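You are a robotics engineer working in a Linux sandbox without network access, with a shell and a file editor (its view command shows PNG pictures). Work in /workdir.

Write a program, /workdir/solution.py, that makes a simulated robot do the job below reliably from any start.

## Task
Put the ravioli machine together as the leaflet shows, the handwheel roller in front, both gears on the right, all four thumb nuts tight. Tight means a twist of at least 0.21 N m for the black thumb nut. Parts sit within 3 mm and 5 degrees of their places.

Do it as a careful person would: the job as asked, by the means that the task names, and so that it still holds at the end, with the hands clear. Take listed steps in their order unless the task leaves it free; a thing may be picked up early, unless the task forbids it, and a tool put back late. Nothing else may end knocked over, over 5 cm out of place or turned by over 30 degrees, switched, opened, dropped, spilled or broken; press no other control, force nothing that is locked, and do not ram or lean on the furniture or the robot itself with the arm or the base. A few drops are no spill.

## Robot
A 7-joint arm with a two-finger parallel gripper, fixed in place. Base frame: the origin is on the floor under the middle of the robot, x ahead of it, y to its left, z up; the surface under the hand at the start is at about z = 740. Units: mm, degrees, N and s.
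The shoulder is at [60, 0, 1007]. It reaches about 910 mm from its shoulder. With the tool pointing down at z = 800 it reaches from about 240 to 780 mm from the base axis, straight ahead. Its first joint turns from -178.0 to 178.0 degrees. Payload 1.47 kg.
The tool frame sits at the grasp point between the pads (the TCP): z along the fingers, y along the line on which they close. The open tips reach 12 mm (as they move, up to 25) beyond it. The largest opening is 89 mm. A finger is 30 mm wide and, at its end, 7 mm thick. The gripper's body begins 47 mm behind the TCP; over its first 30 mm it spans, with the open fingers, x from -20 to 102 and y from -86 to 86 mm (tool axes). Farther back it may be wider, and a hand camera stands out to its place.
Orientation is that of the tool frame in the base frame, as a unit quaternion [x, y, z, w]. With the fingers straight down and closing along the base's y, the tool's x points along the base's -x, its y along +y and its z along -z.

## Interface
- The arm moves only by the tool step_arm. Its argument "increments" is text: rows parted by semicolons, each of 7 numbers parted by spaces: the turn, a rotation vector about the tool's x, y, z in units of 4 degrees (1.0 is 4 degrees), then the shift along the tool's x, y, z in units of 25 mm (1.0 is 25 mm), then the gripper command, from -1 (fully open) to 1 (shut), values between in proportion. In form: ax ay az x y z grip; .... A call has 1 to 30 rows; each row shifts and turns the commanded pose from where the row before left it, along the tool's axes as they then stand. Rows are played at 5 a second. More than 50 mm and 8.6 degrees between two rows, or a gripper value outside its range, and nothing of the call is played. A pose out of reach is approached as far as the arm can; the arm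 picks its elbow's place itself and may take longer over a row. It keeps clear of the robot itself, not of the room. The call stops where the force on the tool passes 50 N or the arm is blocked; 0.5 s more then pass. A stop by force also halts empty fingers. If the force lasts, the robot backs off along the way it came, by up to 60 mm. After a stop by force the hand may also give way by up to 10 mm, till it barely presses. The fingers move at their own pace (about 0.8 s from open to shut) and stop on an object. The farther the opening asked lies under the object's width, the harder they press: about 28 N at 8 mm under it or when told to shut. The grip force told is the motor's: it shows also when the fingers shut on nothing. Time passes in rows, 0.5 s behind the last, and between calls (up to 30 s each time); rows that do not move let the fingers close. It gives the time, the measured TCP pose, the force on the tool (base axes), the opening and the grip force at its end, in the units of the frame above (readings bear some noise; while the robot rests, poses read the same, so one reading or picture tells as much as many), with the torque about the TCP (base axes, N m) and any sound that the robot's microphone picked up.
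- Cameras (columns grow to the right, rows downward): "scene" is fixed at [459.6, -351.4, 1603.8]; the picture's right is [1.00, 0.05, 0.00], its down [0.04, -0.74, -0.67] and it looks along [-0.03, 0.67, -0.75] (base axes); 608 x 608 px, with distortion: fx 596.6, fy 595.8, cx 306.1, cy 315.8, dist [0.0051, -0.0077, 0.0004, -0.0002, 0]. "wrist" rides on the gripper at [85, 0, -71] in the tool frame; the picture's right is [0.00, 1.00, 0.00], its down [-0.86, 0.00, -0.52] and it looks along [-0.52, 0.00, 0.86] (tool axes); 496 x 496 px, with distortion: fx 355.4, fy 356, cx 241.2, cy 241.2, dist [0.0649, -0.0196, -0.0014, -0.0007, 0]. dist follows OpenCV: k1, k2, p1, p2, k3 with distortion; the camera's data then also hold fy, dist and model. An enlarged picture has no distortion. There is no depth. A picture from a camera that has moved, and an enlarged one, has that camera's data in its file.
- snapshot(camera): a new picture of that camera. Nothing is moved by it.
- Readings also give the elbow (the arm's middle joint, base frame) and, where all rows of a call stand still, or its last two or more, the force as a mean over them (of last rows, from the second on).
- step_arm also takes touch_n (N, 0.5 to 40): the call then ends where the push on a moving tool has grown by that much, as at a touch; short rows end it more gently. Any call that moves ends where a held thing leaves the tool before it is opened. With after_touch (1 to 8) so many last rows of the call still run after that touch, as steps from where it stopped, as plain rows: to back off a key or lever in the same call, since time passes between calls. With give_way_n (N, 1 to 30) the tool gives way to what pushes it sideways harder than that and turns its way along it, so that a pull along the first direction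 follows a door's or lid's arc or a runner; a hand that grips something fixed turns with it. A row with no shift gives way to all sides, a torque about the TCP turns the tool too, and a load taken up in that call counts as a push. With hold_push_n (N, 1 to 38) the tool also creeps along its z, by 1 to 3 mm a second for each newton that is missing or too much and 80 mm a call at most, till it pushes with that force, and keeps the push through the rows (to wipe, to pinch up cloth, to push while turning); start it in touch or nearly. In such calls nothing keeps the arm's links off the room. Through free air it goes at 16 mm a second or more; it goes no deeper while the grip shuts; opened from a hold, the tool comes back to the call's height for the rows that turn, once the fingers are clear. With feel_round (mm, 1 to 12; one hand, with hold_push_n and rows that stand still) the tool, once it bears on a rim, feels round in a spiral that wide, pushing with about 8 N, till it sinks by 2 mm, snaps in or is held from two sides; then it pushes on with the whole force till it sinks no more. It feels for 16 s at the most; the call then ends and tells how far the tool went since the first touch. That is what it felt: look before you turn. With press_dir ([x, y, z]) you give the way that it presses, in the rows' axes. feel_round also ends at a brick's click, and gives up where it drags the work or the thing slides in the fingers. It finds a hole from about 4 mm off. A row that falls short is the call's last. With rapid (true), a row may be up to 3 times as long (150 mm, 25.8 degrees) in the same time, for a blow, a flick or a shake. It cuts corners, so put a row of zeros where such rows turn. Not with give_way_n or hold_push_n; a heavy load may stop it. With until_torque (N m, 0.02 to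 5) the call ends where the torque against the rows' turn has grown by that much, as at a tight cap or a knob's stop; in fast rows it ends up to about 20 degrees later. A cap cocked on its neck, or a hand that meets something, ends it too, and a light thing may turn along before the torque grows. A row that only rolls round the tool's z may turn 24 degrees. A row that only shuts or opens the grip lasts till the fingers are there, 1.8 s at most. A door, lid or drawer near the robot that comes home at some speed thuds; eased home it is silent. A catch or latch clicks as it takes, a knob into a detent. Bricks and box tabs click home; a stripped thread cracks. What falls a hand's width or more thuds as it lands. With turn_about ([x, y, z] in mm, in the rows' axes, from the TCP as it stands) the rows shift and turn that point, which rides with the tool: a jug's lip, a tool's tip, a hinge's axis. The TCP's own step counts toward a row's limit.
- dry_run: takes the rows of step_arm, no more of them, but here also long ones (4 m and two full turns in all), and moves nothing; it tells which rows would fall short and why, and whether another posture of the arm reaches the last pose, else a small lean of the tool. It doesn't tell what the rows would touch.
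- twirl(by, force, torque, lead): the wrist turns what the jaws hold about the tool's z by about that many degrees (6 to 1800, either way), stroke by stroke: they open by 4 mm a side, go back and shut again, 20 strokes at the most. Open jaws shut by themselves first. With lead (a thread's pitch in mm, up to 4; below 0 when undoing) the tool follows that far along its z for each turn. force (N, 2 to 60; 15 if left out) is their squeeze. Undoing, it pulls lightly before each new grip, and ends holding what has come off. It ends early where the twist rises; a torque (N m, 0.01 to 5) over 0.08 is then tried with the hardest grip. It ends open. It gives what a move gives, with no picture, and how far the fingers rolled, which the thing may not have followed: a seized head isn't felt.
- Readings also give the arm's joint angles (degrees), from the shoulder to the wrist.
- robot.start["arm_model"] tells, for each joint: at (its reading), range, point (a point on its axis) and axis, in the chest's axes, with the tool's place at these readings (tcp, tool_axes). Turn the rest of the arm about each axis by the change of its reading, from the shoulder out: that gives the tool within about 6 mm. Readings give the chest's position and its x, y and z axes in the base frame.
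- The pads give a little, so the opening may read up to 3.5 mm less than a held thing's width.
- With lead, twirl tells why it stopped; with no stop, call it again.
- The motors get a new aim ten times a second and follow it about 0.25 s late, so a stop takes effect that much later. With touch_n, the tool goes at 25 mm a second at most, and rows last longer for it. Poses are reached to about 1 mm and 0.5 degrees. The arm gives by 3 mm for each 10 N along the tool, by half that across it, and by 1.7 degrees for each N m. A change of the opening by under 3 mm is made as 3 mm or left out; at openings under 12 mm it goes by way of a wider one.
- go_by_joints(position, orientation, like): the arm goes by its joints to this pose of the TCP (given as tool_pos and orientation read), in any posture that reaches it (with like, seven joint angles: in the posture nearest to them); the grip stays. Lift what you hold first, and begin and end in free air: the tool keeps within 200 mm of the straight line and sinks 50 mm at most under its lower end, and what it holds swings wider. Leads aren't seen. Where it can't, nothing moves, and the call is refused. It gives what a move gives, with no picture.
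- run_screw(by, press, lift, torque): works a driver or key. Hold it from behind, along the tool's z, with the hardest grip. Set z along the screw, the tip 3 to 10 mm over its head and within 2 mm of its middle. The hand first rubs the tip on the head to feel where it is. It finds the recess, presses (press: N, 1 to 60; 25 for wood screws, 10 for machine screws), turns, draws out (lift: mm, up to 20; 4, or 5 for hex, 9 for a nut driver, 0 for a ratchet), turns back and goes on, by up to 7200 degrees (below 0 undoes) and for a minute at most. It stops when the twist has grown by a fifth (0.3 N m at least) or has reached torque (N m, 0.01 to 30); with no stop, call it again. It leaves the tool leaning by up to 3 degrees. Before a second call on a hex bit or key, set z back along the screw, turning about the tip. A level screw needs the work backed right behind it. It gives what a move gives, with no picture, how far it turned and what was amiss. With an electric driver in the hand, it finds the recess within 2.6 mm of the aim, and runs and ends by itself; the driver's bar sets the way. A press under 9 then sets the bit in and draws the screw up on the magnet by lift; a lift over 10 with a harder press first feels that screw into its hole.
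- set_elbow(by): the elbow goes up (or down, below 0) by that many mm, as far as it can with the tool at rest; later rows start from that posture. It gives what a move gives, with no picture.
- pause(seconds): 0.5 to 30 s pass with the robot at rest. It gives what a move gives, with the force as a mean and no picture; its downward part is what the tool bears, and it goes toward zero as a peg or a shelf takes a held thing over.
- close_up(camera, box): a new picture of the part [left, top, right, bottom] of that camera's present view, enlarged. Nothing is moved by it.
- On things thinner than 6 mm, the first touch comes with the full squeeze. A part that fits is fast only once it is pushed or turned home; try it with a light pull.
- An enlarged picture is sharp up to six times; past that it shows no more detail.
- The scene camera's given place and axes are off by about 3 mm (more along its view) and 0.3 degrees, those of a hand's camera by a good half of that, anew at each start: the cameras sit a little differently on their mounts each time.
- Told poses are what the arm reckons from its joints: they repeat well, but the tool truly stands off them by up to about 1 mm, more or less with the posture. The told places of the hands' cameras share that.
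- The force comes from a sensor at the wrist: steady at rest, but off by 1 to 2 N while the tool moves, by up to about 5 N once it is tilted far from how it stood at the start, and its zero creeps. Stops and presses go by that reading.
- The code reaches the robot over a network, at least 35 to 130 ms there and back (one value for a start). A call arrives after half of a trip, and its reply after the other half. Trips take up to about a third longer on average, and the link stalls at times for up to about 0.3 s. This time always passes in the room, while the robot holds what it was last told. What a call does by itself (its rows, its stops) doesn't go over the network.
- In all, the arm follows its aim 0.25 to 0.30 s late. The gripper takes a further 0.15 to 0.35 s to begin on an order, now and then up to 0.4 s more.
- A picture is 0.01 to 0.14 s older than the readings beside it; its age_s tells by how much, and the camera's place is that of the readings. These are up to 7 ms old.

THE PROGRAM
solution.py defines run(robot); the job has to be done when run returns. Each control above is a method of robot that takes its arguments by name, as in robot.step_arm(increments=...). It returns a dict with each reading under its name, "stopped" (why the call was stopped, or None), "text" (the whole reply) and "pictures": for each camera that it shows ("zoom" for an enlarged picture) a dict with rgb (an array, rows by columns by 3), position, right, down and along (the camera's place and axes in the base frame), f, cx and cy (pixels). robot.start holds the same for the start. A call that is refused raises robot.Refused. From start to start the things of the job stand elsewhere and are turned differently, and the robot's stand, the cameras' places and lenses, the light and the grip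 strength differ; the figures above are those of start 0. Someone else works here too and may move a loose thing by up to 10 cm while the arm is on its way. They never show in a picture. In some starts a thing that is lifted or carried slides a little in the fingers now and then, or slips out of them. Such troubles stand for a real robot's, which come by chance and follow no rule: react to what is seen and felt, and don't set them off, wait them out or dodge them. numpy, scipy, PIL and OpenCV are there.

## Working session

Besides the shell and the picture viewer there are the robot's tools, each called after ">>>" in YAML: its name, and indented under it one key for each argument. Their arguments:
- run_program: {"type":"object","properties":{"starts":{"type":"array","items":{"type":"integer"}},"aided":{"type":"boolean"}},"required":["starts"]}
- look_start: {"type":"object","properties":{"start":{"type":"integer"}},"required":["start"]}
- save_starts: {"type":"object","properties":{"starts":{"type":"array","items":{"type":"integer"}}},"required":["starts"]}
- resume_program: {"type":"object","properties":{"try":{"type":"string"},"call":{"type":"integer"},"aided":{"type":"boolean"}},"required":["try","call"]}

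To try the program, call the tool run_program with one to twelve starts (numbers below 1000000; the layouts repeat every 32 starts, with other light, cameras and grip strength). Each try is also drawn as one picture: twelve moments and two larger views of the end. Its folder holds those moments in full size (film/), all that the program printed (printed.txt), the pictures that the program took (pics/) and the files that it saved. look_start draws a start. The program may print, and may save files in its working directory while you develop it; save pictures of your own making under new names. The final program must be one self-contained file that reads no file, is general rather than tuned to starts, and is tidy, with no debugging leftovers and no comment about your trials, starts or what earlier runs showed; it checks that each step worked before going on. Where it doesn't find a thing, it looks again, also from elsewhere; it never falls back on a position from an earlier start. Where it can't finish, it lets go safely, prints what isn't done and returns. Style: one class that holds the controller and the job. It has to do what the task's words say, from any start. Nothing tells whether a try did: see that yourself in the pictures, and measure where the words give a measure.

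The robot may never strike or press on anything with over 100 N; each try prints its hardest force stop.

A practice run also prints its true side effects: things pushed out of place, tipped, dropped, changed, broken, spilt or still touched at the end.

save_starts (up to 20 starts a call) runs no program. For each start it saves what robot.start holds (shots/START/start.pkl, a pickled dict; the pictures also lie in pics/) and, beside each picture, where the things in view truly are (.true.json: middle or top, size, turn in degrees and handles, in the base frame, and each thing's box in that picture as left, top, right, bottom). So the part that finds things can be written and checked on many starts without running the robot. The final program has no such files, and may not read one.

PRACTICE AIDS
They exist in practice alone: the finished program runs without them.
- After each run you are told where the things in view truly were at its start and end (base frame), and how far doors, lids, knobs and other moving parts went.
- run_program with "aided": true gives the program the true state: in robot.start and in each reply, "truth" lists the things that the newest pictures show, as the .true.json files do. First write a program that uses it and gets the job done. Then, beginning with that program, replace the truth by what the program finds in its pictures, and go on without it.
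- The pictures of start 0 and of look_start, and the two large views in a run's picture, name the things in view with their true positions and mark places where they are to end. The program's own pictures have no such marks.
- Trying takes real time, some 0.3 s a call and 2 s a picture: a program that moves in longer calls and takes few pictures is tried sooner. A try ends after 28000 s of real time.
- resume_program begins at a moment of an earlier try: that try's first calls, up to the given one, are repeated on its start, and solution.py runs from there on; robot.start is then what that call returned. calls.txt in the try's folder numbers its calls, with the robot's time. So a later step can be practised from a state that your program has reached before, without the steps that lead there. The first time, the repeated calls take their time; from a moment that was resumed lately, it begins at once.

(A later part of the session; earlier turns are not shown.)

```bash
cd /workdir && sed -n 1,330p src/p8_job.py
```

```text
# ---------------------------------------------------------------------------
# The job

WIDE = 88
TIGHT = 0.32
THREAD = 1.25
# How many goes, and how many seconds, one seat may take.
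ATTEMPTS, PATIENCE = 14, 2400
# Where to look for the parts, round by round, in the frame's axes.
SURVEY = [[(-440, 0), (-220, 0), (0, -110), (220, 0), (440, 0)],
          [(-330, 130), (0, 150), (330, 130), (330, -150), (-330, -150)],
          [(-550, -80), (-150, 100), (-100, -180), (150, 60), (550, -80)]]
DITHERS = [(0, 0), (0, 0), (0, 3), (0, -3)]


class Setback(Exception):
    """A step went wrong; the robot has to look again."""


class Assembler:
    """Keeps track of the things on the table and puts the machine together."""

    def __init__(self, robot):
        self.robot, self.state = robot, robot.start
        self.tool, self.arm = tool_pose(robot.start), make_arm(robot.start)
        self.camera = inverse(self.tool) @ camera_pose(robot.start['pictures']['wrist'])
        self.mount = np.eye(4)
        self.opening, self.squeeze = WIDE, 0
        self.frame, self.region, self.things = None, None, []
        self.unseen = raised_floor(280)
        self.held, self.in_hand, self.way_back = None, None, None
        self.spot = self.tool[:3, 3]
        self.dice = np.random.default_rng(0)

    # -- Moving -------------------------------------------------------------

    def call(self, control, **arguments):
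        """Work one of the robot's controls; why it stopped, if it did."""
        reply = getattr(self.robot, control)(**arguments)
        self.state = {**self.state, **reply}
        self.tool = tool_pose(self.state)
        stopped = reply.get('stopped') or ''
        if self.held:
            self.held.pose = self.tool @ self.in_hand
            self.spot = self.held.pose[:3, 3]
            empty = self.state['opening'] < self.opening - 0.6 * self.squeeze
            if empty or 'left the tool' in stopped:
                part, self.held = self.held, None
                self.opening, self.squeeze = self.opening - self.squeeze, 0
                self.forget(part)
                raise Setback(f'the {part.kind} slipped out of the fingers')
        return stopped

    def step(self, rows, **options):
        grip = max(1 - (self.opening - self.squeeze) / 44.4, -1)
        text = '; '.join(' '.join(f'{value:.4f}' for value in (*row, grip)) for row in rows)
        return self.call('step_arm', increments=text, **options)

    def move(self, *goals, stride=25.0, touch=None):
        """Move in straight lines, stride mm a row; False if a touch ended that."""
        rows = []
        for start, goal in zip((self.tool, *goals), goals):
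            change = inverse(start) @ goal
            way, spin = change[:3, 3], rotation_vector(change)
            count = int(max(np.linalg.norm(way) / stride, np.linalg.norm(spin) / 5)) + 1
            rows += [np.r_[spin / 4, way @ turn(spin, index / count)[:3, :3] / 25] / count
                     for index in range(count)]
        rows.append(np.zeros(6))
        for first in range(0, len(rows), 30):
            stopped = self.step(rows[first:first + 30], **({'touch_n': touch} if touch else {}))
            if touch and 'as much as was asked' in stopped:
                return False
            if stopped:
                raise Setback(stopped)
        return True

    def set_jaws(self, opening):
        if opening != self.opening or self.squeeze:
            self.held, self.opening, self.squeeze = None, opening, 0
            self.step([np.zeros(6)])

    def obstacles(self, without=None):
        things = [thing for thing in self.things if thing is not self.held and thing is not without]
        column = rod((*self.arm.shoulder[:2], 0), self.arm.shoulder + 40 * Z, 75)
        return np.vstack([solids_of(things), self.unseen, column])

    def hull(self, opening):
        """Spheres on the hand and what it holds, few enough to check long ways."""
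        centres, radii = hand_shape(opening).hull
        if self.held:
            more = SHAPES[self.held.kind].hull
            centres = np.vstack([centres, apply(self.in_hand, more[0])])
            radii = np.r_[radii, more[1]]
        return centres[::3], radii[::3]

    def travel(self, goal):
        """Go to the goal: out into free air, across by the joints, and in again."""
        distance, angle = apart(self.tool, goal)
        there = (distance > 15 or angle > 10) and self.cross_over(goal)
        if not there and not self.move(goal, touch=8):
            raise Setback('the hand met something on its way')

    def cross_over(self, goal):
        """Go to the free air next to the goal; whether that is the goal itself."""
        room = self.arm, np.vstack([self.obstacles(), FLOOR]), self.hull(self.opening)
        for leg in LEGS:
            way = way_between(*room, self.tool, goal, self.state['joint angles'], leg)
            if not way:
                continue
            start, end = way
            if start.length:
                self.move(start.pose)
            if free_swing(*room, self.state['joint angles'], end.joints, leg, FREE_AIR / 2):
                self.swing(end.pose, end.joints, leg)
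                return not end.length
        raise Setback('there is no free way for the hand')

    def swing(self, pose, joints, leg):
        """Go by the joints; in two halves, if it is too far for one leg or the robot refuses."""
        change = joints - self.state['joint angles']
        if np.abs(change[:6]).max() <= leg:
            try:
                stopped = self.call(
                    'go_by_joints', position=pose[:3, 3].tolist(), like=joints.tolist(),
                    orientation=Rotation.from_matrix(pose[:3, :3]).as_quat().tolist())
                if stopped:
                    raise Setback(stopped)
                return
            except self.robot.Refused as refusal:
                if np.abs(change).max() < 30:
                    raise Setback(str(refusal)) from refusal
        halfway = joints - change / 2
        self.swing(forward(self.arm, halfway[None])[0][0], halfway, leg)
        self.swing(pose, joints, leg)

    # -- Looking ------------------------------------------------------------

    def look(self):
        self.call('snapshot', camera='wrist')
        picture = self.state['pictures']['wrist']
        fingers = hand_shape(max(round(self.state['opening']), 0)).solids[6:]
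        return make_view(picture, camera_pose(picture) @ self.mount, moved(fingers, self.tool))

    def view_of(self, point, distance, unlike=(), slant=0, line=(0, 0, 0)):
        """A picture of the point from this far, if possible from another side than those views,
        at this slant and along this line.  The list is empty if the camera cannot get there."""
        tilts, cameras = map(np.array, zip(*[
            (tilt, shift(*point) @ side @ turn(X, 180 + tilt) @ roll @ shift(z=-distance))
            for tilt in (0, 12, 24, 36, 48) for side in spins(Z, 8 if tilt else 1)
            for roll in spins(Z, 12)]))
        tools = cameras @ inverse(self.camera)
        joints = postures(self.arm, tools)
        cost = (strain(self.arm, joints) + np.abs(tilts - slant) / 12
                + np.nan_to_num(np.abs(joints - self.state['joint angles']).max(1)) / 150)
        cost -= 12 * np.abs(cameras[:, :3, 2] @ line)
        for view in unlike:
            steps = inverse(view.camera) @ cameras
            cost += 3 * np.exp(-(np.linalg.norm(rotation_vector(steps), axis=1) / 60) ** 2)
            cost += 3 * np.exp(-(np.linalg.norm(steps[:, :3, 3], axis=1) / 120) ** 2)
        gaps = gaps_at(np.vstack([self.obstacles(), FLOOR]), self.hull(WIDE), tools)
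        cost[gaps < FREE_AIR] = np.inf
        for index in np.argsort(cost)[:min(8, np.isfinite(cost).sum())]:
            with suppress(Setback):
                self.travel(tools[index])
                self.set_jaws(WIDE)
                return [self.look()]
        return []

    def walls(self, without):
        return solids_of([thing for thing in self.things if thing is not without], 'walls')

    def forget(self, thing):
        self.things = [other for other in self.things if other is not thing]

    def lacking(self, kind):
        return KIT[kind].count - sum(thing.kind == kind for thing in self.things)

    def loose(self, kind):
        return [thing for thing in self.things if thing.kind == kind and not thing.placed]

    def find_frame(self):
        """Find the red frame, and with its help the error of the hand camera's mount."""
        form, nothing, views = SHAPES['frame'], solids_of([]), []
        for _ in range(3):
            self.call('snapshot', camera='scene')
            for spot in red_spots(self.state['pictures']['scene']):
                for view in self.view_of(spot, 430, views):
                    views.append(view)
                    area = around(spot, 110)
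                    found = search(form, np.eye(4), [view], nothing, area, range(0, 180, 4), 1, 3)
                    sure, pose = best_fit('frame', [found[0][1]], [view], nothing, 2 * FLAT)
                    if sure > CREDIBLE and self.measure_frame(pose):
                        return
        raise Setback('the frame was not found')

    def measure_frame(self, pose):
        """Look at the frame from four sides; whether one pose of it agrees with all of them."""
        if (pose[:3, 3] - self.arm.shoulder) @ pose[:3, 1] < 0:
            pose = pose @ turn(Z, 180)
        self.unseen = np.vstack([raised_floor(150), moved(LEAFLET_ROOM, pose)])
        views = []
        for _ in range(4):
            views += self.view_of(apply(pose, 70 * Z), 310, views, slant=20)
        if len(views) < 3:
            return False
        sightings = [refit(make_thing('frame', pose), [view], solids_of([]))[1] for view in views]
        pose, mount = calibrate(views, sightings)
        for view in views:
            view.camera = view.camera @ mount
            if credit('frame', pose, [view], solids_of([])) < 1.3 * CREDIBLE:
                return False
        self.frame, self.mount, self.things = pose, mount, [make_thing('frame', pose, placed=True)]
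        return True

    def gather(self, views, area, fallen=None):
        """Search the views for what is lacking; whether all parts are then known.
        fallen: search for parts in any pose, and ask this much credit of them."""
        for kind, entry in KIT.items():
            count = self.lacking(kind) if views else 0
            if fallen and entry.grips:
                for _ in range(count):
                    self.things += find_fallen(kind, views, self.things, area, fallen)
            elif count:
                within = (self.frame, both(220), (120, 330)) if kind == 'leaflet' else area
                self.things += find(kind, count, [entry.usual], views, self.things, within)
        return not any(self.lacking(kind) for kind, _ in STEPS)

    def sweeps(self):
        """Pictures of the whole table, more of them each time, and the area that they show."""
        views = []
        for spots in SURVEY:
            for x, y in spots:
                views += self.view_of(apply(self.frame, (x, y, 0)), 430)
            yield views, (self.frame, *BENCH)

    def survey(self):
        """Look the table over until all parts are known."""
        for views, area in self.sweeps():
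            if self.gather(views, area):
                break
        self.unseen = moved(LEAFLET_ROOM, self.frame)[:self.lacking('leaflet')]
        self.region = cv2.convexHull(np.float32([thing.pose[:2, 3] for thing in self.things]))[:, 0]

    def recheck(self, thing, views):
        """See whether a thing still lies as it did, has tipped over or is gone."""
        others = self.walls(thing)
        if judge(SHAPES[thing.kind], thing.pose, views, others).seen < 0.6:
            return
        sure, thing.pose = refit(thing, views, others)
        self.forget(thing)
        tipped = sure < CERTAIN and KIT[thing.kind].grips and find_fallen(
            thing.kind, views, self.things, around(thing.pose[:3, 3], 50), max(1.2 * sure, LIKELY))
        if tipped and (sure < CREDIBLE or touches(thing.kind, thing.pose, solids_of(tipped), 10)):
            self.things += tipped
        elif sure >= CREDIBLE:
            self.things.append(thing)

    def review(self, spot, least=LIKELY):
        """Look again at the things around this spot, and for what has gone from there."""
        spot, views = np.r_[spot[:2], TABLE + 10], []
        for reach, distance, slant, enough in ((130, 330, 10, CERTAIN), (220, 380, 25, least)):
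            for _ in range(2):
                views += self.view_of(spot, distance, views, slant)
            for thing in list(self.things):
                if not thing.placed and np.linalg.norm(thing.pose[:3, 3] - spot) < 160:
                    self.recheck(thing, views)
            if self.gather(views, around(spot, reach), enough):
                return

    def leads(self, kind):
        """Spots where a lost part may be: in the machine, or where something looks like it."""
        yield self.frame[:3, 3]
        rests = [KIT[kind].usual] + KIT[kind].rests
        for views, area in self.sweeps():
            for thing in find(kind, 2, rests, views, self.things, area, 0.7 * CREDIBLE):
                yield thing.pose[:3, 3]

    def seek(self, kind):
        """Follow all leads to a lost part; in the end, make do with a poor sight of it."""
        spots = [self.spot]
        for spot in self.leads(kind):
            if all(np.linalg.norm((spot - other)[:2]) > 80 for other in spots):
                spots.append(spot)
                self.review(spot)
                if self.loose(kind):
                    return
        for spot in spots:
            self.review(spot, CREDIBLE)
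            if self.loose(kind):
                return
        raise Setback(f'a {kind} is missing')

    def frame_error(self, view):
        """How far the frame, seen from here, lies off where the arm reckons it to be."""
        seen = fit(SHAPES['frame'], self.frame, [view], self.walls(self.things[0]),
                   np.array([1, 1, 0.5, 0, 0, 0.2]), reaches=(4, 3, 2, 2))
        return seen @ inverse(self.frame)

    def sight_held(self, view):
        """See whether the part has slid down or turned between the pads."""
        kind, pose, others = self.held.kind, self.held.pose, self.walls(self.held)
        upright = turn(Y, np.degrees(np.arctan2(-self.tool[2, 0], -self.tool[2, 2])))
        pads = self.tool @ shift(z=18) @ upright
        size = np.abs(apply(inverse(pads) @ pose, SHAPES[kind].points)).max()
        slack = np.array([0.1, 0.1, 1, 0.1, 20 / size, 0.1])
        slid = [raised(pads @ turn(Y, tilt / size) @ inverse(pads) @ pose, -sag)
                for sag in (-3, 0, 3, 6, 9) for tilt in (-180, 0, 180)]
        least = CREDIBLE / 2
        for starts in ([pose], slid):
            sure, seen = best_fit(kind, starts, [view], others, slack, pads)
            if sure > least:
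                least, self.held.pose, self.in_hand = 1.3 * sure, seen, inverse(self.tool) @ seen

    def sits(self, part, seat):
        """Whether the part is seen on its seat.  If not, it is noted as seen, or as lost."""
        views = [self.look()]
        for _ in range(3):
            error = self.frame_error(views[-1])
            sure, pose = seat_fit(part.kind, error @ seat, views, self.walls(part))
            part.pose = inverse(error) @ pose
            if sure > CREDIBLE and on_seat(part.pose, seat):
                part.pose, part.placed = seat, True
                return True
            if len(views) < 3:
                views += self.view_of(seat[:3, 3], 270, views, slant=30)
        if sure < CREDIBLE:
            self.forget(part)
        return False
```

```bash
cd /workdir && sed -n 330,700p src/p8_job.py
```

```text
        return False

    # -- Taking and laying --------------------------------------------------

    def handiest(self, parts, seat, tried):
        """The part that is easiest to bring to the seat: how to take it, where to lay it, and
        the part itself.  tried: the tool's poses in earlier goes at this seat."""
        kind = parts[0].kind
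        best, landing = (np.inf,), seat @ KIT[kind].landing
        for staged, slid, enough in ((0, 0, 2 * REGRIP), (1, 0, np.inf), (1, 1, np.inf)):
            for part in parts:
                solids = self.obstacles(part)
                source = make_place(self.arm, kind, part.pose, rocks=KIT[kind].rocks,
                                    slide=way_out(solids, kind, part.pose) if slid else 0 * Z)
                stages = stages_for(self.arm, solids, kind, self.region) if staged else []
                target = make_place(self.arm, kind, landing, is_seat=True)
                for place in (source, target, *stages):
                    discourage(place, tried)
                route = plan(self.arm, solids, source, stages, target, best[0])
                if route[0] < best[0]:
                    best = (*route, part)
            if best[0] < enough:
                break
        return best[1:]

    def aside(self, part):
        """The same for a part that is only to be laid somewhere else, with room around it."""
        solids, source = self.obstacles(part), make_place(self.arm, part.kind, part.pose)
        stages = stages_for(self.arm, self.obstacles(), part.kind, self.region, 1)
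        stages.sort(key=lambda stage: -gaps_at(solids, SHAPES[part.kind].hull, [stage.pose], 60)[0])
        for limit, stage in itertools.product((REGRIP, np.inf), stages):
            _, taking, laying = plan(self.arm, solids, source, [], stage, limit)
            if taking:
                return taking, laying, part
        return ()

    def choose(self, parts, seat, tried):
        """What to move next: one of the parts, or else a neighbour that keeps the hand off them."""
        choice = self.handiest(parts, seat, tried)
        for other in [other for kind, _ in STEPS for other in self.loose(kind)
                      if kind not in ('guard', parts[0].kind)]:
            if not choice and touches(other.kind, other.pose, solids_of(parts), 45):
                self.forget(other)
                in_the_way = self.handiest(parts, seat, tried)
                self.things.append(other)
                choice = in_the_way and self.aside(other)
        if not choice:
            self.spot = self.dice.choice(parts).pose[:3, 3]
            raise Setback(f'no {parts[0].kind} lies where the hand can take it')
        return choice

    def line_up(self, part, hold):
        """Stand off the part and look closely; False if it needs another hold after all.
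        A guard is first seen from where both its ends show, a fallen bearing along its groove."""
        part.pose, self.spot = hold.place, hold.place[:3, 3]
        views, unsure = [], part.fallen and 'bearing' in part.kind
        if unsure:
            views = self.view_of(apply(part.pose, 11 * Z), 260, slant=48, line=part.pose[:3, 0])
        if part.kind == 'guard':
            views, unsure = self.view_of(self.spot, 340), part.pose[2, 2] < 0.9
        self.set_jaws(min(hold.opening, self.opening))
        self.travel(standoff(self.arm, hold.tool))
        self.set_jaws(hold.opening)
        views.append(self.look())
        pose = refit(part, views, self.walls(part))[1]
        if unsure:
            pose = right_way_up(part.kind, pose, views, self.walls(part))
        if credit(part.kind, pose, views[-1:], self.walls(part)) < CREDIBLE:
            raise Setback(f'the {part.kind} is not where it was')
        hold.tool = pose @ inverse(part.pose) @ hold.tool
        distance, angle = apart(part.pose, pose)
        part.pose = hold.place = pose
        place = Record(kind=part.kind, pose=pose, is_seat=False, slide=hold.slide)
        return (distance < 8 and angle < 9 and np.isfinite(
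            check_hold(self.arm, self.obstacles(part), place, hold.grip, hold.tool)[0]))

    def take(self, part, hold):
        """Go in from the standoff and shut the fingers on the part."""
        outside = hold.tool @ shift(z=-apart(self.tool, hold.tool)[0])
        if not self.move(outside, hold.tool, touch=6):
            if apart(self.tool, hold.tool)[0] > 2.5:
                self.move(outside)
                raise Setback(f'the fingers met something at the {part.kind}')
            self.move(self.tool @ shift(z=-0.5))
        x, _, z = (inverse(self.tool) @ hold.tool)[:3, 3]
        self.set_jaws(0)
        width, expected = self.state['opening'], hold.grip.width
        if not 0.5 * expected < width < expected + 4 or hold.grip.firm and width < expected - 4:
            self.set_jaws(hold.opening)
            self.move(outside)
            raise Setback(f'the fingers missed the {part.kind}')
        self.held, self.opening, self.way_back = part, round(width), hold
        self.squeeze, self.in_hand = self.opening, inverse(self.tool) @ part.pose
        if hold.grip.firm:
            self.squeeze = min(KIT[part.kind].squeeze, self.opening)
            self.in_hand = shift(x, 0, z) @ inverse(hold.grip.tool)

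    def lift(self, part, hold):
        """Lift the part.  A guard that the pads hold aslant can jam in its rack; the rack is
        then set down a little nearer, where the hand can stand more upright."""
        slid = shift(*hold.slide) @ self.tool
        if not self.move(slid, raised(slid, LIFT), touch=20):
            raise Setback(f'the {part.kind} is caught')
        aslant = apart(hold.tool, hold.place @ hold.grip.tool)[1] > 3
        for rack in self.loose('rack') if aslant and part.kind == 'guard' else []:
            views, along_with = [self.look()], part.pose @ inverse(hold.place) @ rack.pose
            stayed, came = (best_fit('rack', [pose], views, self.walls(rack), np.full(6, 3))[0]
                            for pose in (rack.pose, along_with))
            if came > max(stayed, CREDIBLE / 2):
                self.move(stepped_out(self.arm, self.tool, (-LIFT, 0, 20, 0)), stride=5, touch=6)
                self.let_go(hold.opening)
                raise Setback('the rack came up with the guard')

    def lower(self, above, goal, deepest):
        """Feel down to the goal, and round for the way in where the part bears on a rim."""
        self.move(above, deepest, stride=3, touch=6)
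        for _ in range(2):
            if self.tool[2, 3] > goal[2, 3] + 4:
                self.step([np.zeros(6)] * 3, hold_push_n=8, feel_round=4,
                          press_dir=(-self.tool[2, :3]).tolist())
                too_deep = deepest[2, 3] - self.tool[2, 3]
                if too_deep > 1.5:
                    self.move(raised(self.tool, too_deep), stride=5)
        return self.tool[2, 3] <= goal[2, 3] + 4

    def lay(self, hold):
        """Carry the part to its place and set it down, still in the fingers."""
        part, place, solids = self.held, hold.place, np.vstack([self.obstacles(), FLOOR])
        hover = max(free_height(solids, SHAPES[part.kind].hull, place, 11), hold.drop + 15)
        self.travel(raised(hold.tool, hover))
        self.squeeze = min(max(self.squeeze, 8), self.opening)
        for x, y in DITHERS:
            view = self.look()
            self.sight_held(view)
            error = self.frame_error(view) if hold.is_seat else np.eye(4)
            goal = shift(*self.frame[:3, :2] @ (x, y)) @ error @ place @ inverse(self.in_hand)
            sag = np.clip(goal[2, 3] - hold.tool[2, 3], 0, 10)
            above = raised(goal, hover - sag)
            if self.lower(above, raised(goal, hold.drop), raised(goal, (hold.drop or -1.5) - sag)):
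                return place
            self.move(raised(self.tool, above[2, 3] - self.tool[2, 3]), stride=10)
        raise Setback(f'the {part.kind} does not go in')

    def let_go(self, opening):
        self.set_jaws(opening)
        self.back_off()

    def back_off(self):
        self.move(standoff(self.arm, self.tool), stride=15)

    def put_down(self):
        """Lay what the hand holds back where it was; failing that, on what is under it."""
        part = self.held
        try:
            part.pose = self.lay(self.way_back)
        except Setback:
            with suppress(Setback):
                if self.held:
                    self.move(raised(self.tool, TABLE - self.tool[2, 3]), stride=5, touch=6)
        self.let_go(self.way_back.opening)

    # -- The steps ----------------------------------------------------------

    def fingertip_at(self, tips, start, part, touch):
        """Bring the shut fingers straight down to a point of the part, from start mm over it."""
        self.set_jaws(0)
        tools = np.array([shift(*tips) @ turn(Z, rotation_vector(self.frame)[2] + heading)
                          @ turn(X, 180) @ shift(z=-fingertip(0)) for heading in (-90, 90)])
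        cost = strain(self.arm, postures(self.arm, tools))
        cost[hand_gaps(self.obstacles(part), 0, tools) < LEAST_GAP] = np.inf
        if np.isinf(cost.min()):
            raise Setback(f'the fingers cannot get at the {part.kind}')
        self.travel(raised(tools[cost.argmin()], start))
        self.move(tools[cost.argmin()], stride=3, touch=touch)

    def over_pan(self, y):
        """The tool's pose with the fingertips inside the pan, clear of its floor."""
        return shift(*apply(self.frame, (0, y, 20 + fingertip(0))) - self.tool[:3, 3]) @ self.tool

    def jiggle_pan(self, y):
        """Press on the pan's floor and drag it to and fro, so that it drops between its rails;
        whether the floor is felt to be down."""
        self.move(self.over_pan(y), stride=10)
        self.move(raised(self.tool, -12), stride=3, touch=3)
        across = np.r_[0, 0, 0, self.frame[:3, 0] @ self.tool[:3, :3] / 25]
        self.step(np.outer((0, 0, 2, 1.5, 0, -2, -3, -2, 0, 2, 1.5, 0), across), hold_push_n=5)
        floor = self.tool[2, 3] - fingertip(0) - TABLE
        self.move(raised(self.tool, 8), stride=5)
        return floor < 13.3

    def push_home(self, part, seat):
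        """With a fingertip: the pan slides in from the front, all else goes down."""
        if part.kind == 'pan':
            self.fingertip_at(apply(self.frame, (0, 22, 20)), 25, part, 8)
            for _ in range(3):
                self.jiggle_pan(22)
                self.move(self.over_pan(56.5), stride=4, touch=8)
                if self.jiggle_pan(-25):
                    break
            self.move(raised(self.tool, 150))
        else:
            high = part.pose[2, 3] - seat[2, 3]
            self.fingertip_at(apply(seat, KIT[part.kind].button), high + 15, part, 15)
            self.back_off()

    def tighten(self):
        """Turn the nut in the fingers until it no longer yields to the twist."""
        self.held, self.opening, self.squeeze = None, self.opening + 8, 0
        for _ in range(7):
            self.call('twirl', by=1800, force=15, torque=TIGHT, lead=THREAD)
            if 'rose to the torque' in self.state['text'] and self.state['fingers rolled'] < 30:
                return True
        return False

    def install(self, kind, seat, tried):
        """One go at bringing a part to this seat; whether it now sits there."""
        there = [part for part in self.loose(kind) if over_seat(part.pose, seat)]
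        if there and not there[0].pushed and (kind == 'pan' or KIT[kind].button):
            there[0].pushed = True
            self.push_home(there[0], seat)
            return self.sits(there[0], seat)
        on_top = [part for part in self.loose(kind) if part.pose[2, 3] > TABLE + 70]
        taking, laying, part = self.choose(there or on_top or self.loose(kind), seat, tried)
        tried.append(taking.tool)
        if not self.line_up(part, taking):
            return False
        self.take(part, taking)
        if not (kind == 'nut' and laying.is_seat and over_seat(part.pose, seat, 3)):
            self.lift(part, taking)
            tried.append(laying.tool)
            part.pose, part.pushed = self.lay(laying), False
        slack = kind == 'nut' and laying.is_seat and not self.tighten()
        self.let_go(max(laying.opening, 43 * (part.kind == 'nut')))
        if not laying.is_seat:
            if part.pose[2, 2] < 0.9:
                self.forget(part)
                self.review(self.spot)
            return False
        if kind == 'pan':
            self.push_home(part, seat)
        if not self.sits(part, seat):
            raise Setback(f'the {kind} does not sit right')
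        if slack:
            part.placed = False
            raise Setback('the nut is not tight yet')
        return True

    def recover(self, kind, seat):
        """Free the hand and find out how things lie now."""
        if self.held:
            with suppress(Setback):
                self.put_down()
        if self.lacking(kind) and np.linalg.norm((self.spot - seat[:3, 3])[:2]) < 60:
            views = []
            for _ in range(2):
                views += self.view_of(seat[:3, 3], 270, views, slant=30)
            sure, pose = seat_fit(kind, seat, views, self.walls(None))
            if sure > CREDIBLE:
                self.things.append(make_thing(kind, pose))
        if not any(over_seat(part.pose, seat) for part in self.loose(kind)):
            self.review(self.spot)

    def fill(self, kind, seat):
        """Keep trying until a part of this kind sits on the seat."""
        tried, latest = [], self.state['time_s'] + PATIENCE
        for _ in range(ATTEMPTS):
            if self.state['time_s'] > latest:
                break
            if not self.loose(kind):
                self.seek(kind)
            try:
                if self.install(kind, seat, tried):
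                    return
            except Setback as setback:
                print(f'Setback: {setback}.')
                self.recover(kind, seat)
        raise Setback(f'a {kind} could not be put in')

    def to_do(self):
        return [(kind, self.frame @ seat) for kind, seats in STEPS for seat in seats
                if not any(thing.placed and np.allclose(thing.pose, self.frame @ seat)
                           for thing in self.things)]

    def assemble(self):
        self.find_frame()
        self.survey()
        for kind, seat in self.to_do():
            self.fill(kind, seat)

    def finish(self):
        """Leave the hand empty and clear of everything, and tell how far the job got."""
        with suppress(Setback):
            if self.held:
                self.put_down()
        if self.frame is None:
            print('Not done: nothing has been put together.')
            return
        self.view_of(apply(self.frame, 100 * Z), 430)
        left = [kind for kind, _ in self.to_do()]
        print(f'Not done: {", ".join(left)}.' if left else 'The machine is put together.')


def run(robot):
    assembler = Assembler(robot)
    try:
        assembler.assemble()
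    except Setback as setback:
        print(f'Giving up: {setback}.')
    assembler.finish()
```

```bash
cd /workdir && ls src my && cat src/p2*.py | sed -n 1,200p
```

```text
my:
__pycache__
a.png
b.png
bar.pkl
bar.png
blue.pkl
blue.png
c.png
cases.pkl
core.py
d.png
data.py
dev.py
devrun.py
dr
ed.py
ex.py
exp046_solution.py
f_frame.py
f_parts.py
fit.py
frame.pkl
frame2.pkl
guard.pkl
guard.png
guards.pkl
hopper.pkl
hopper.png
leaf.py
lg
mock0.py
mock1.py
mont.py
mos.py
o1.txt
o2.txt
pan.pkl
pan.png
pp
sb
sc0.png
sc1.png
sc2.png
sc3.png
sh.py
stats.py
stub_print.py
stub_solution.py
surv.py
t1.py
t10.py
t11.py
t12.py
t13.py
t14.py
t15.py
t16.py
t17.py
t18.py
t19.py
t2.py
t20.py
t21.py
t22.py
t23.py
t3.py
t30.py
t31.py
t32.py
t33.py
t34.py
t35.py
t36.py
t37.py
t38.py
t39.py
t4.py
t40.py
t41.py
t42.py
t43.py
t44.py
t45.py
t46.py
t5.py
t50.py
t51.py
t52.py
t53.py
t6.py
t60.py
t61.py
t62.py
t63.py
t64.py
t7.py
t8.py
t9.py
things0.pkl
things1.pkl
things10.pkl
things11.pkl
things12.pkl
things13.pkl
things14.pkl
things15.pkl
things2.pkl
things3.pkl
things4.pkl
things5.pkl
things6.pkl
things7.pkl
things8.pkl
things9.pkl
un.py
versions
white.pkl
white.png

src:
build.sh
p1_geometry.py
p2_shapes.py
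p3_vision.py
p4_arm.py
p5_kit.py
p6_plan.py
p7_find.py
p8_job.py

# ---------------------------------------------------------------------------
# Shapes: solids, the edges that show in a picture, and colours

def chain(corners, closed=True):
    corners = np.asarray(corners, float)
    edges = np.stack([corners, np.roll(corners, -1, 0)], 1)
    return edges if closed else edges[:-1]


def level(outline, z, closed=True):
    return chain(np.insert(np.asarray(outline, float), 2, z, 1), closed)


def prism(outline, axis, ends):
    faces = [np.insert(np.asarray(outline, float), axis, end, 1) for end in ends]
    return np.concatenate([chain(faces[0]), chain(faces[1]), np.stack(faces, 1)])


def rectangle(xs, ys):
    return [(xs[0], ys[0]), (xs[1], ys[0]), (xs[1], ys[1]), (xs[0], ys[1])]


def circle(centre, radius, axis=2):
    angles = np.linspace(0, 2 * np.pi, int(np.clip(2.5 * radius, 12, 36)), endpoint=False)
    outline = 1.01 * radius * np.c_[np.cos(angles), np.sin(angles)]
    return chain(np.insert(outline, axis, 0, 1) + centre)


def mirrored(edges, axis):
    return np.concatenate([edges, edges * (1 - 2 * np.eye(3)[axis])])


def both(limit):
    return -limit, limit


def samples(edges, spacing):
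    """Points along the edges, and the way that the edge runs at each."""
    ways = edges[:, 1] - edges[:, 0]
    counts = np.maximum(1, np.round(np.linalg.norm(ways, axis=1) / spacing)).astype(int)
    index = np.repeat(np.arange(len(edges)), counts)
    part = np.concatenate([(np.arange(n) + 0.5) / n for n in counts])
    return edges[index, 0] + ways[index] * part[:, None], unit(ways[index])


def shape(solids, edges, spacing, tubes=(), colours=(), walls=None):
    """tubes: (start, end, radius) of round bodies, whose outline depends on the view.
    colours: (name, solids).  walls: what hides the edges, if not the solids."""
    solids = np.vstack(solids)
    points, ways = samples(np.concatenate(edges), spacing)
    skins = {name: np.vstack([surface(solid, 2 * spacing, 1.0) for solid in np.vstack(bodies)])
             for name, bodies in colours}
    return Record(solids=solids, walls=solids if walls is None else np.vstack(walls),
                  points=points, ways=ways, spacing=spacing, tubes=tubes, skins=skins,
                  hull=spheres(solids, 2 * spacing))


def frame_shape():
    half = [(75, 8), (75, 120), (42, 120), (40, 117), (40, 76), (13, 76), (13, 117), (11, 120)]
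    plate = half + [(-y, z) for y, z in half[::-1]]
    edges = [mirrored(prism(plate, 0, (77.2, 93)), 0), level(rectangle(both(100), both(85)), 5.5)]
    red, studs, tubes = [box(both(100), both(85), (0, 8))], [], []
    for side in SIDES:
        xs = (77 * side, 93 * side)
        red += [box(xs, both(75), (0, 76)), box(xs, both(13), (76, 120)),
                box((100 * side, 118 * side), both(12), (0, 5)),
                box((67 * side, 77 * side), both(50), (8, 12)),
                box(both(66), (77 * side, 81 * side), (8, 12))]
        for end in SIDES:
            x, y = 85 * side, 60 * end
            red += [box(xs, (40 * end, 75 * end), (76, 120)),
                    box((71.2 * side, 77 * side), (y - 6, y + 6), (62, 118))]
            studs.append(rod((x, y, 120), (x, y, 148), 4))
            tubes.append(((x, y, 122), (x, y, 146), 4))
            edges.append(circle((x, y, 148), 3))
    return shape(red + studs, edges, 4.0, tubes, [('red', red)])


def bearing_shape(colour):
    """The white ones have their groove on top, the blue ones below."""
    grooved, plain, floor, wall = (22, 0, 15.7, 19.5) if colour == 'white' else (0, 22, 6.3, 2.5)
    ear = [(12.5, 6), (12.5, 16.5), (8.5, 16.5), (8.5, 13)]
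    half = ear + [(-x, y) for x, y in ear[::-1]]
    groove = [(-6, grooved), (-6, wall), (-2.5, floor), (2.5, floor), (6, wall), (6, grooved)]
    edges = [mirrored(level(half, grooved), 1),
             level(half + [(-x, -y) for x, y in half], plain),
             mirrored(chain([(12.5, y, z) for y, z in groove], False), 0),
             mirrored(chain([(-12.5, 2.5, floor), (12.5, 2.5, floor)], False), 1),
             mirrored(np.array([[(x, y, 2), (x, y, 20)] for x, y in half[1:3] + half[5:7]]), 1)]
    solids = [box(both(12.5), both(13), (plain, floor))]
    for side in SIDES:
        solids.append(box(both(12.5), (6 * side, 13 * side), (floor, grooved)))
        solids += [box((8.5 * end, 12.5 * end), (12 * side, 16.5 * side), (0, 22)) for end in SIDES]
    return shape(solids, edges, 1.5, colours=[(colour, solids)])


def roller_shape(handwheel):
    """The origin is the middle of the drum; the gear is at +x."""
    bodies = [(-50, 50, 26), (104, 114, 25.5), (-108 if handwheel else -99, 104, 6),
              (-71, -67, 9), (67, 71, 9)] + [(-128, -108.5, 25)] * handwheel
    solids = [rod((a, 0, 0), (b, 0, 0), radius) for a, b, radius in bodies]
    edges = [circle((x, 0, 0), radius, 0) for a, b, radius in bodies for x in (a, b)]
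    tubes = [((a, 0, 0), (b, 0, 0), radius) for a, b, radius in bodies]
    colours = [('yellow', solids[1:2])] + [('black', solids[5:])] * handwheel
    return shape(solids, edges, 3.0, tubes, colours)


def guard_shape():
    solids = [box(both(76), both(2), (0, 50))]
    outline = [(-76, 50), (76, 50), (76, 3), (73, 0), (-73, 0), (-76, 3)]
    return shape(solids, [prism(outline, 1, both(2))], 3.0, colours=[('yellow', solids)])


def bar_shape():
    solids = [box(both(12), both(75), (0, 12)), rod((0, 0, 12), (0, 0, 28), 4)]
    edges = [prism(rectangle(both(12), both(75)), 2, (0, 12)), circle((0, 0, 28), 2)]
    edges += [circle((0, 60 * side, z), 4.8) for side in SIDES for z in (0, 12)]
    return shape(solids, edges, 3.0, [((0, 0, 13), (0, 0, 24), 4)])


def nut_shape():
    knob, collar = rod((0, 0, 5), (0, 0, 19), 13), rod((0, 0, 0), (0, 0, 5), 9)
    angles = np.radians(np.arange(0, 360, 7.5))
    star = (13.25 + 1.25 * np.cos(8 * angles))[:, None] * np.c_[np.cos(angles), np.sin(angles)]
    edges = [level(star, 19), level(star, 5), circle((0, 0, 19), 4.7), circle((0, 0, 0), 9),
             circle((0, 0, 0), 4.7)]
    tubes = [((0, 0, 5), (0, 0, 19), 14), ((0, 0, 0), (0, 0, 5), 9)]
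    return shape([rod((0, 0, 5), (0, 0, 19), 14.2), collar], edges, 1.5, tubes,
                 [('black', [knob]), ('yellow', [collar])], [knob, collar])


def hopper_shape():
    edges = [level(rectangle(both(53), both(28)), 65), level(rectangle(both(50), both(25)), 65)]
    solids = []
    for side in SIDES:
        tab = [(56 * side, 14), (97 * side, 14), (97 * side, -14), (56 * side, -14)]
        edges += [level(tab, 3, False), circle((85 * side, 0, 3), 5),
                  mirrored(chain([(53, 28 * side, 65), (53, 16.5 * side, 0)], False), 0),
                  chain([(-53, 16.5 * side, 0), (53, 16.5 * side, 0)], False)]
        xs = (50 * side, 53 * side)
        solids += [beam((0, 15 * side, 0.3), (0, 26.5 * side, 64.7), 106, 3),
                   box((50 * side, 97 * side), both(14), (0, 3)),
                   box(xs, both(17), (0, 25)), box(xs, both(21), (25, 45)),
                   box(xs, both(25), (45, 65))]
    return shape(solids, edges, 3.0)


def pan_shape():
    corner = [(64.3, 67), (62, 72), (57, 74.3)]
    half = corner + [(-x, y) for x, y in corner[::-1]]
    outline = np.array(half + [(-x, -y) for x, y in half])
    solids = [box(both(65), both(75), (0, 2))]
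    for side in SIDES:
        solids += [box((62 * side, 65 * side), both(75), (0, 20)),
                   box(both(65), (72 * side, 75 * side), (0, 20))]
    return shape(solids, [level(outline, 20), level(rectangle(both(57.5), both(67.5)), 2.5)], 3.0)


def cradle_shape():
    wood = [box(both(90), both(65), (0, 6))]
    edges = [level(rectangle(both(90), both(65)), 6)]
    for side in SIDES:
        xs = (80 * side, 90 * side)
        wood.append(box(xs, both(65), (6, 30)))
        for ys in ((-65, -46.5), both(33.5), (46.5, 65)):
            wood.append(box(xs, ys, (30, 42)))
            edges.append(level(rectangle(xs, ys), 42))
    return shape(wood, edges, 3.0, colours=[('wood', wood)])


def leaflet_shape():
    lean = shift(z=6) @ turn(X, -30)
    sheet = np.insert(rectangle(both(210), (0, 298)), 1, 0, 1)
    return shape([moved(box(both(210), (0, 8), (0, 298)), lean), box(both(210), (0, 192), (0, 3))],
                 [chain(apply(lean, sheet))], 6.0)


def rack_shape():
    wood = [box(both(50), both(32), (0, 16))]
    return shape(wood, [prism(rectangle(both(50), both(32)), 2, (0, 16))], 3.0,
                 colours=[('wood', wood)])


SHAPES = {'frame': frame_shape(), 'leaflet': leaflet_shape(),
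          'cradle': cradle_shape(), 'rack': rack_shape(),
          'pan': pan_shape(), 'white bearing': bearing_shape('white'),
          'blue bearing': bearing_shape('blue'), 'plain roller': roller_shape(False),
          'handwheel roller': roller_shape(True), 'guard': guard_shape(), 'bar': bar_shape(),
          'nut': nut_shape(), 'hopper': hopper_shape()}


def solids_of(things, which='solids'):
    return np.vstack([np.empty((0, 16))] +
                     [moved(getattr(SHAPES[thing.kind], which), thing.pose) for thing in things])


# ---------------------------------------------------------------------------
# The hand, in the tool's axes
```

```bash
cd /workdir && cat my/exp046_solution.py; cat my/devrun.py; cat my/stub_solution.py; cat my/stub_print.py
```

```text
import sys; sys.path.insert(0,'/workdir/my')
from core import *
import pickle
np.set_printoptions(precision=0,suppress=True,linewidth=200)
def swing_line(first,last):
    change=last-first
    enter,leave=np.sort((np.subtract(both(20),first[5])/(change[5]+1e-9)).clip(0,1))
    corners=first+np.outer((0,enter,leave,1),change)
    roll=first[4]+change[4]*enter/(enter+1-leave+1e-9)
    corners[1:3,6]+=corners[1:3,4]-roll; corners[1:3,4]=roll
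    return np.vstack([first]+[np.linspace(a,b,int(np.abs(b-a).max()/3+1.99))[1:] for a,b in itertools.pairwise(corners)])
def I(x): return str(np.round(x).astype(int).tolist()).replace(',','')
def run(robot):
    d=Assembler(robot); arm=d.arm; out=open('log.txt','w',buffering=1)
    def go(q,tag):
        a=np.array(d.state['joint angles']); t=d.state['time_s']; L=swing_line(a,q); T=forward(arm,L)[0]
        if gaps_at(raised_floor(200),d.hull(88),T).min()<5: print('skip',file=out); return
        c=np.cumsum([0]+[max(np.divide(apart(x,y),(30,5)).max(),1/3) for x,y in itertools.pairwise(T)])
        s=np.linspace(0,c[-1],int(c[-1]*1.03)+2)[1:]
        T=forward(arm,np.array([np.interp(s,c,col) for col in L.T]).T)[0]
        try: d.move(*T,stride=30); e=''
        except (Setback,robot.Refused) as x: e=str(x)
        print(tag,'%.1fs'%(d.state['time_s']-t),I(q),'err',I(np.array(d.state['joint angles'])-q),'%.1f %.1f'%apart(d.tool,T[-1]),e,file=out)
    C=[c for c in pickle.load(open('/workdir/my/cases.pkl','rb')) if np.abs(c[0]-c[1]).max()>74]
    C=C[::2]+[np.array(c) for c in (([-30.7,-15.9,0.3,135.0,-131.5,-28.7,112.5],[36.3,2.1,0,129.2,0.4,48.4,-11.2]),([13.4,-8.8,-3.7,159.0,-53.6,-38.0,-62.9],[82.5,10.2,0,117.1,0,52.8,11.9]))]
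    for a,b in C:
        for q,tag in ((a,'a'),(b,'b')):
            q=q.copy(); q[1]-=25; q[2]=0; q[0]=np.clip(q[0],-50,70); go(q,tag)
"""dev harness: logs every call and the key measures; optional short cuts"""
import sys; sys.path.insert(0,'/workdir/my')
import contextlib, traceback, time, pickle, importlib, os
import numpy as np, cv2
np.set_printoptions(precision=1,suppress=True,linewidth=220,floatmode='fixed')
KIND={'white lower bearing':'white bearing','blue upper bearing':'blue bearing','catch pan':'pan','yellow finger guard':'guard','clamp bar':'bar','filling hopper':'hopper','black thumb nut':'nut','plain roller':'plain roller','handwheel roller':'handwheel roller'}
SKIP=('time_s','tool_pos','orientation','wrist_force','torque','opening','gripper_force','joint angles','elbow','chest position','chest axes','truth','mean force','joints allow','stops so far')
def make(core,quick=0,resume=None,then=None,drops=None,wall=3000):
    T0=[time.time()]
    C=core
    def six(P): return '%s %s'%(P[:3,3],C.rotation_vector(P))
    mv=C.make_view
    def make_view(p,*a):
        v=mv(p,*a); v.rgb=p['rgb']; return v
    C.make_view=make_view
    class Dev(C.Assembler):
        n=0; npic=0; shots=[]
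        def inF(s,P): return C.inverse(s.frame)@P if s.frame is not None else P
        def call(s,control,**a):
            s.n+=1; old=s.state
            if time.time()>T0[0]+wall: raise TimeoutError('wall guard')
            try: return super().call(control,**a)
            finally:
                r=s.state
                if control=='snapshot': s.npic+=1
                elif r is not old:
                    extra=[l for l in r['text'].split('\n') if not l.startswith(SKIP) and 'as much as was asked' not in l]
                    print('   #%d %.0fs %s%s %s F%s w%.1f%s %s'%(s.n,r['time_s'],control[:5],'t' if 'touch_n' in a else 'FEEL' if 'feel_round' in a else '',s.inF(s.tool)[:3,3],np.array(r['wrist_force']),r['opening'],' TOUCH' if 'as much as' in (r['stopped'] or '') else '',extra or ''))
                else: s.n-=1; print('REFUSED',control,np.array(a.get('like',[])),'from',np.array(s.state['joint angles']))
        def look(s):
            v=super().look(); v.n=s.n; s.last=v; s.seen=getattr(s,'seen',[])+[s.n]
            p=s.state['pictures']['wrist']; os.makedirs('sh',exist_ok=True)
            pickle.dump(dict(n=s.n,picture={**p,'rgb':cv2.imencode('.jpg',p['rgb'],[1,97,cv2.IMWRITE_JPEG_SAMPLING_FACTOR,cv2.IMWRITE_JPEG_SAMPLING_FACTOR_444])[1]},tool=s.tool,opening=s.state['opening'],mount=s.mount,truth=s.state.get('truth'),frame=s.frame,
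                things=[(t.kind,t.pose.copy(),t.placed,t is s.held) for t in s.things]),open('sh/%03d.pkl'%s.n,'wb'))
            return v
        def true(s,kind,pose):
            T=[t for t in s.state.get('truth') or [] if KIND.get(t['name'])==kind]
            if not T: return ''
            c=C.apply(pose,(C.SHAPES[kind].hull[0].min(0)+C.SHAPES[kind].hull[0].max(0))/2)
            t=min(T,key=lambda t:np.linalg.norm(t['centre']-c))
            return 'TRUE-ours %s tilt %s'%(s.frame[:3,:3].T@(t['centre']-c),t['tilt'])
        def note(s,name,things):
            v=s.last; k=2; im=cv2.resize(v.rgb[:,:,::-1],None,fx=k,fy=k,interpolation=cv2.INTER_CUBIC)
            for kind,pose,others in things:
                pts,_=C.visible_edges(v,C.SHAPES[kind],pose,others)
                if len(pts):
                    for x,y in (C.project(v,C.apply(pose,pts))[0]+0.5)*k-0.5: cv2.circle(im,(int(round(x)),int(round(y))),1,(0,255,0),-1)
            cv2.imwrite('n%03d_%s.jpg'%(s.n,name.replace(' ','')),im)
        def gather(s,views,area,*a):
            old=list(s.things); t=time.process_time(); r=super().gather(views,area,*a)
            new=[t for t in s.things if not any(t is o for o in old)]
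            print('gather %d views %.0fs:'%(len(views),time.process_time()-t),' '.join('%s%s%s%s'%(t.kind[:3],s.inF(t.pose)[:3,3].round().astype(int),'' if t.pose[2,2]>.99 else 'up%s'%t.pose[2,:3],'c%.0f'%(100*C.credit(t.kind,t.pose,views,s.walls(t))) if a else '') for t in new),'lacking',[k for k in C.KIT if s.lacking(k)])
            if views and len(new)<6: s.note('gather',[(t.kind,t.pose,s.walls(t)) for t in new])
            return r
        def recheck(s,thing,views):
            old=list(s.things); super().recheck(thing,views)
            if not any(t is thing for t in s.things):
                print('gather recheck:','-'+thing.kind[:3],*['->%s%s'%(s.inF(t.pose)[:3,3].round().astype(int),t.pose[2,:3]) for t in s.things if not any(t is o for o in old)])
        def go_on(s):
            for kind,seat in s.to_do(): s.fill(kind,seat)
        def measure_frame(s,pose):
            r=super().measure_frame(pose); print('frame',six(s.frame) if r else 'Error','mount',six(s.mount)); return r
        def install(s,kind,seat,doubt):
            keep={k:v for k,v in vars(s).items() if k not in('robot','last')}; keep['state']={k:v for k,v in s.state.items() if k!='pictures'}
            pickle.dump(keep,open('state_%03d.pkl'%s.n,'wb')); s.last_state=s.n
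            return super().install(kind,seat,doubt)
        def recover(s,kind,seat):
            s.call('snapshot',camera='scene')
            T=[t for t in s.state.get('truth') or [] if KIND.get(t['name'])==kind]
            print('RECOVER spot',C.apply(C.inverse(s.frame),s.spot),'truth',' '.join('%s/%s'%(C.apply(C.inverse(s.frame),t['centre']).round().astype(int),t['tilt']) for t in T))
            if drops and s.lacking(kind) and not s.held:
                known=[C.apply(t.pose,C.SHAPES[kind].hull[0].mean(0)) for t in s.things if t.kind==kind]
                new=[t for t in T if all(np.linalg.norm(t['centre']-k)>16 for k in known)]
                print('CASE',s.n,kind,[(C.apply(C.inverse(s.frame),t['centre']).round(),t['tilt']) for t in new])
                s.seen=[]; n=s.n; spot=s.spot; super().recover(kind,seat)
                pickle.dump(dict(kind=kind,views=s.seen[-4:],truth=new,spot=spot,state=s.last_state),open('case_%03d.pkl'%n,'wb'))
            else: super().recover(kind,seat)
        def choose(s,parts,seat,doubt):
            t=time.process_time(); a,b,part=r=super().choose(parts,seat,doubt)
            print('== #%d %s -> %s  from %s w%d c%.1f tilt%.0f | %s drop %.1f tilt%.0f (%.0fs cpu)'%(s.n,part.kind,s.inF(seat)[:3,3],s.inF(part.pose)[:3,3],a.grip.width,a.grip.cost,np.degrees(np.arccos(min(1,-a.tool[2,2]))),'seat' if b.is_seat else 'STAGE',b.drop,np.degrees(np.arccos(min(1,-b.tool[2,2]))),time.process_time()-t))
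            return r
        def line_up(s,part,hold):
            old=part.pose; n=s.npic
            try: r=super().line_up(part,hold); return r
            finally:
                if s.npic>n:
                    print('line_up moved',six(C.inverse(old)@part.pose),'credit %.2f'%C.credit(part.kind,part.pose,[s.last],s.walls(part)),s.true(part.kind,part.pose))
                    s.note('line_'+part.kind,[(part.kind,part.pose,s.walls(part))])
        def sight_held(s,view):
            old=s.in_hand; super().sight_held(view); p=s.held
            d=C.shift(z=-18)@s.in_hand@C.inverse(old)@C.shift(z=18)
            print('in hand moved',six(d),'credit %.2f'%C.credit(p.kind,p.pose,[view],s.walls(p)),s.true(p.kind,p.pose))
            s.note('held_'+p.kind,[(p.kind,p.pose,s.walls(p)),('frame',s.frame,s.walls(s.things[0]))])
        def frame_error(s,view):
            e=super().frame_error(view); print('frame error',six(C.inverse(s.frame)@e@s.frame)); return e
        def sits(s,part,seat):
            if part.kind=='nut' and s.skipped: part.pose,part.placed=seat,True; return True
            sf=C.seat_fit
            def seat_fit(kind,at,views,others):
                sure,pose=r=sf(kind,at,views,others)
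                print('SEEN%d %s off'%(len(views),kind),six(C.inverse(at)@pose),'credit %.2f'%sure,s.true(kind,seat))
                s.note('seen_'+kind,[(kind,pose,others)]); return r
            C.seat_fit=seat_fit
            try: return super().sits(part,seat)
            finally: C.seat_fit=sf
        def tighten(s):
            s.skipped=sum(t.kind=='nut' and t.placed for t in s.things)>=4-quick
            if not s.skipped: return super().tighten()
            s.held=None; return True
        # fault injection (practice only): the harness opens the fingers by itself
        armed=None
        def fumble(s):
            part=s.held; print('FUMBLE',part.kind,'at',s.inF(part.pose)[:3,3])
            g=1-(s.opening+7)/44.4; s.n+=1; s.armed=None
            s.robot.step_arm(increments='0 0 0 0 0 0 %.3f; 0 0 0 0 0 0 %.3f; 0 0 0 0 0 -0.4 %.3f'%(g,g,g))
            s.step([np.zeros(6)]*3)
        def lift(s,part,hold):
            if s.armed==0:
                s.move(C.raised(s.tool,s.rng.uniform(30,42)),touch=20); s.fumble()
            super().lift(part,hold)
        def swing(s,pose,joints,leg):
            if leg<100 and np.abs(joints-s.state['joint angles'])[:6].max()>40: print('SHORT LEGS')
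            if s.armed and s.held:
                f=max(s.armed-0.25,0)/0.75; q=np.array(s.state['joint angles']); q=q+f*(joints-q); s.armed=None
                if f: super().swing(C.forward(s.arm,q[None])[0][0],q,leg)
                s.fumble()
            super().swing(pose,joints,leg)
        def drill(s):
            s.rng=np.random.default_rng(int(abs(s.robot.start['pictures']['wrist']['f'])*1e3)+drops.get('seed',0))
            s.find_frame(); s.survey()
            for kind,seat in s.to_do():
                if kind not in drops: continue
                try:
                    times,low,high=drops[kind]
                    for k in range(int(times+s.rng.random())):
                        s.armed=max(s.rng.uniform(low,high),0)
                        for _ in range(4):
                            if not s.loose(kind): s.seek(kind)
                            try: s.install(kind,seat,[])
                            except C.Setback as e:
                                print('Setback:',e); s.recover(kind,seat)
                            if s.armed is None: break
                    s.armed=None
                    if any(k==kind and np.allclose(x,seat) for k,x in s.to_do()): s.fill(kind,seat)
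                except C.Setback as e: print('SKIP',kind,e); s.armed=None; return
    def run(robot):
        with open('log.txt','w',buffering=1) as f, contextlib.redirect_stdout(f):
            t=T0[0]=time.time()
            if resume:
                d=Dev.__new__(Dev); vars(d).update(pickle.load(open(resume,'rb'))); d.robot=robot; d.state={**d.state,**robot.start}
            else: d=Dev(robot)
            try: (then or (Dev.go_on if resume else Dev.drill if drops else Dev.assemble))(d)
            except C.Setback as e: print('GIVE UP',e)
            except Exception: traceback.print_exc(file=f)
            try: d.finish()
            except Exception: traceback.print_exc(file=f)
            print('END robot %.0fs wall %.0fs'%(d.state['time_s'],time.time()-t))
    run.Dev=Dev
    return run
import sys; sys.path.insert(0,'/workdir/my')
import core, devrun
run = devrun.make(core, quick=0, wall=4500)
def run(robot):
    print(robot.start['text'])
    robot.snapshot(camera='scene'); robot.snapshot(camera='wrist')
```

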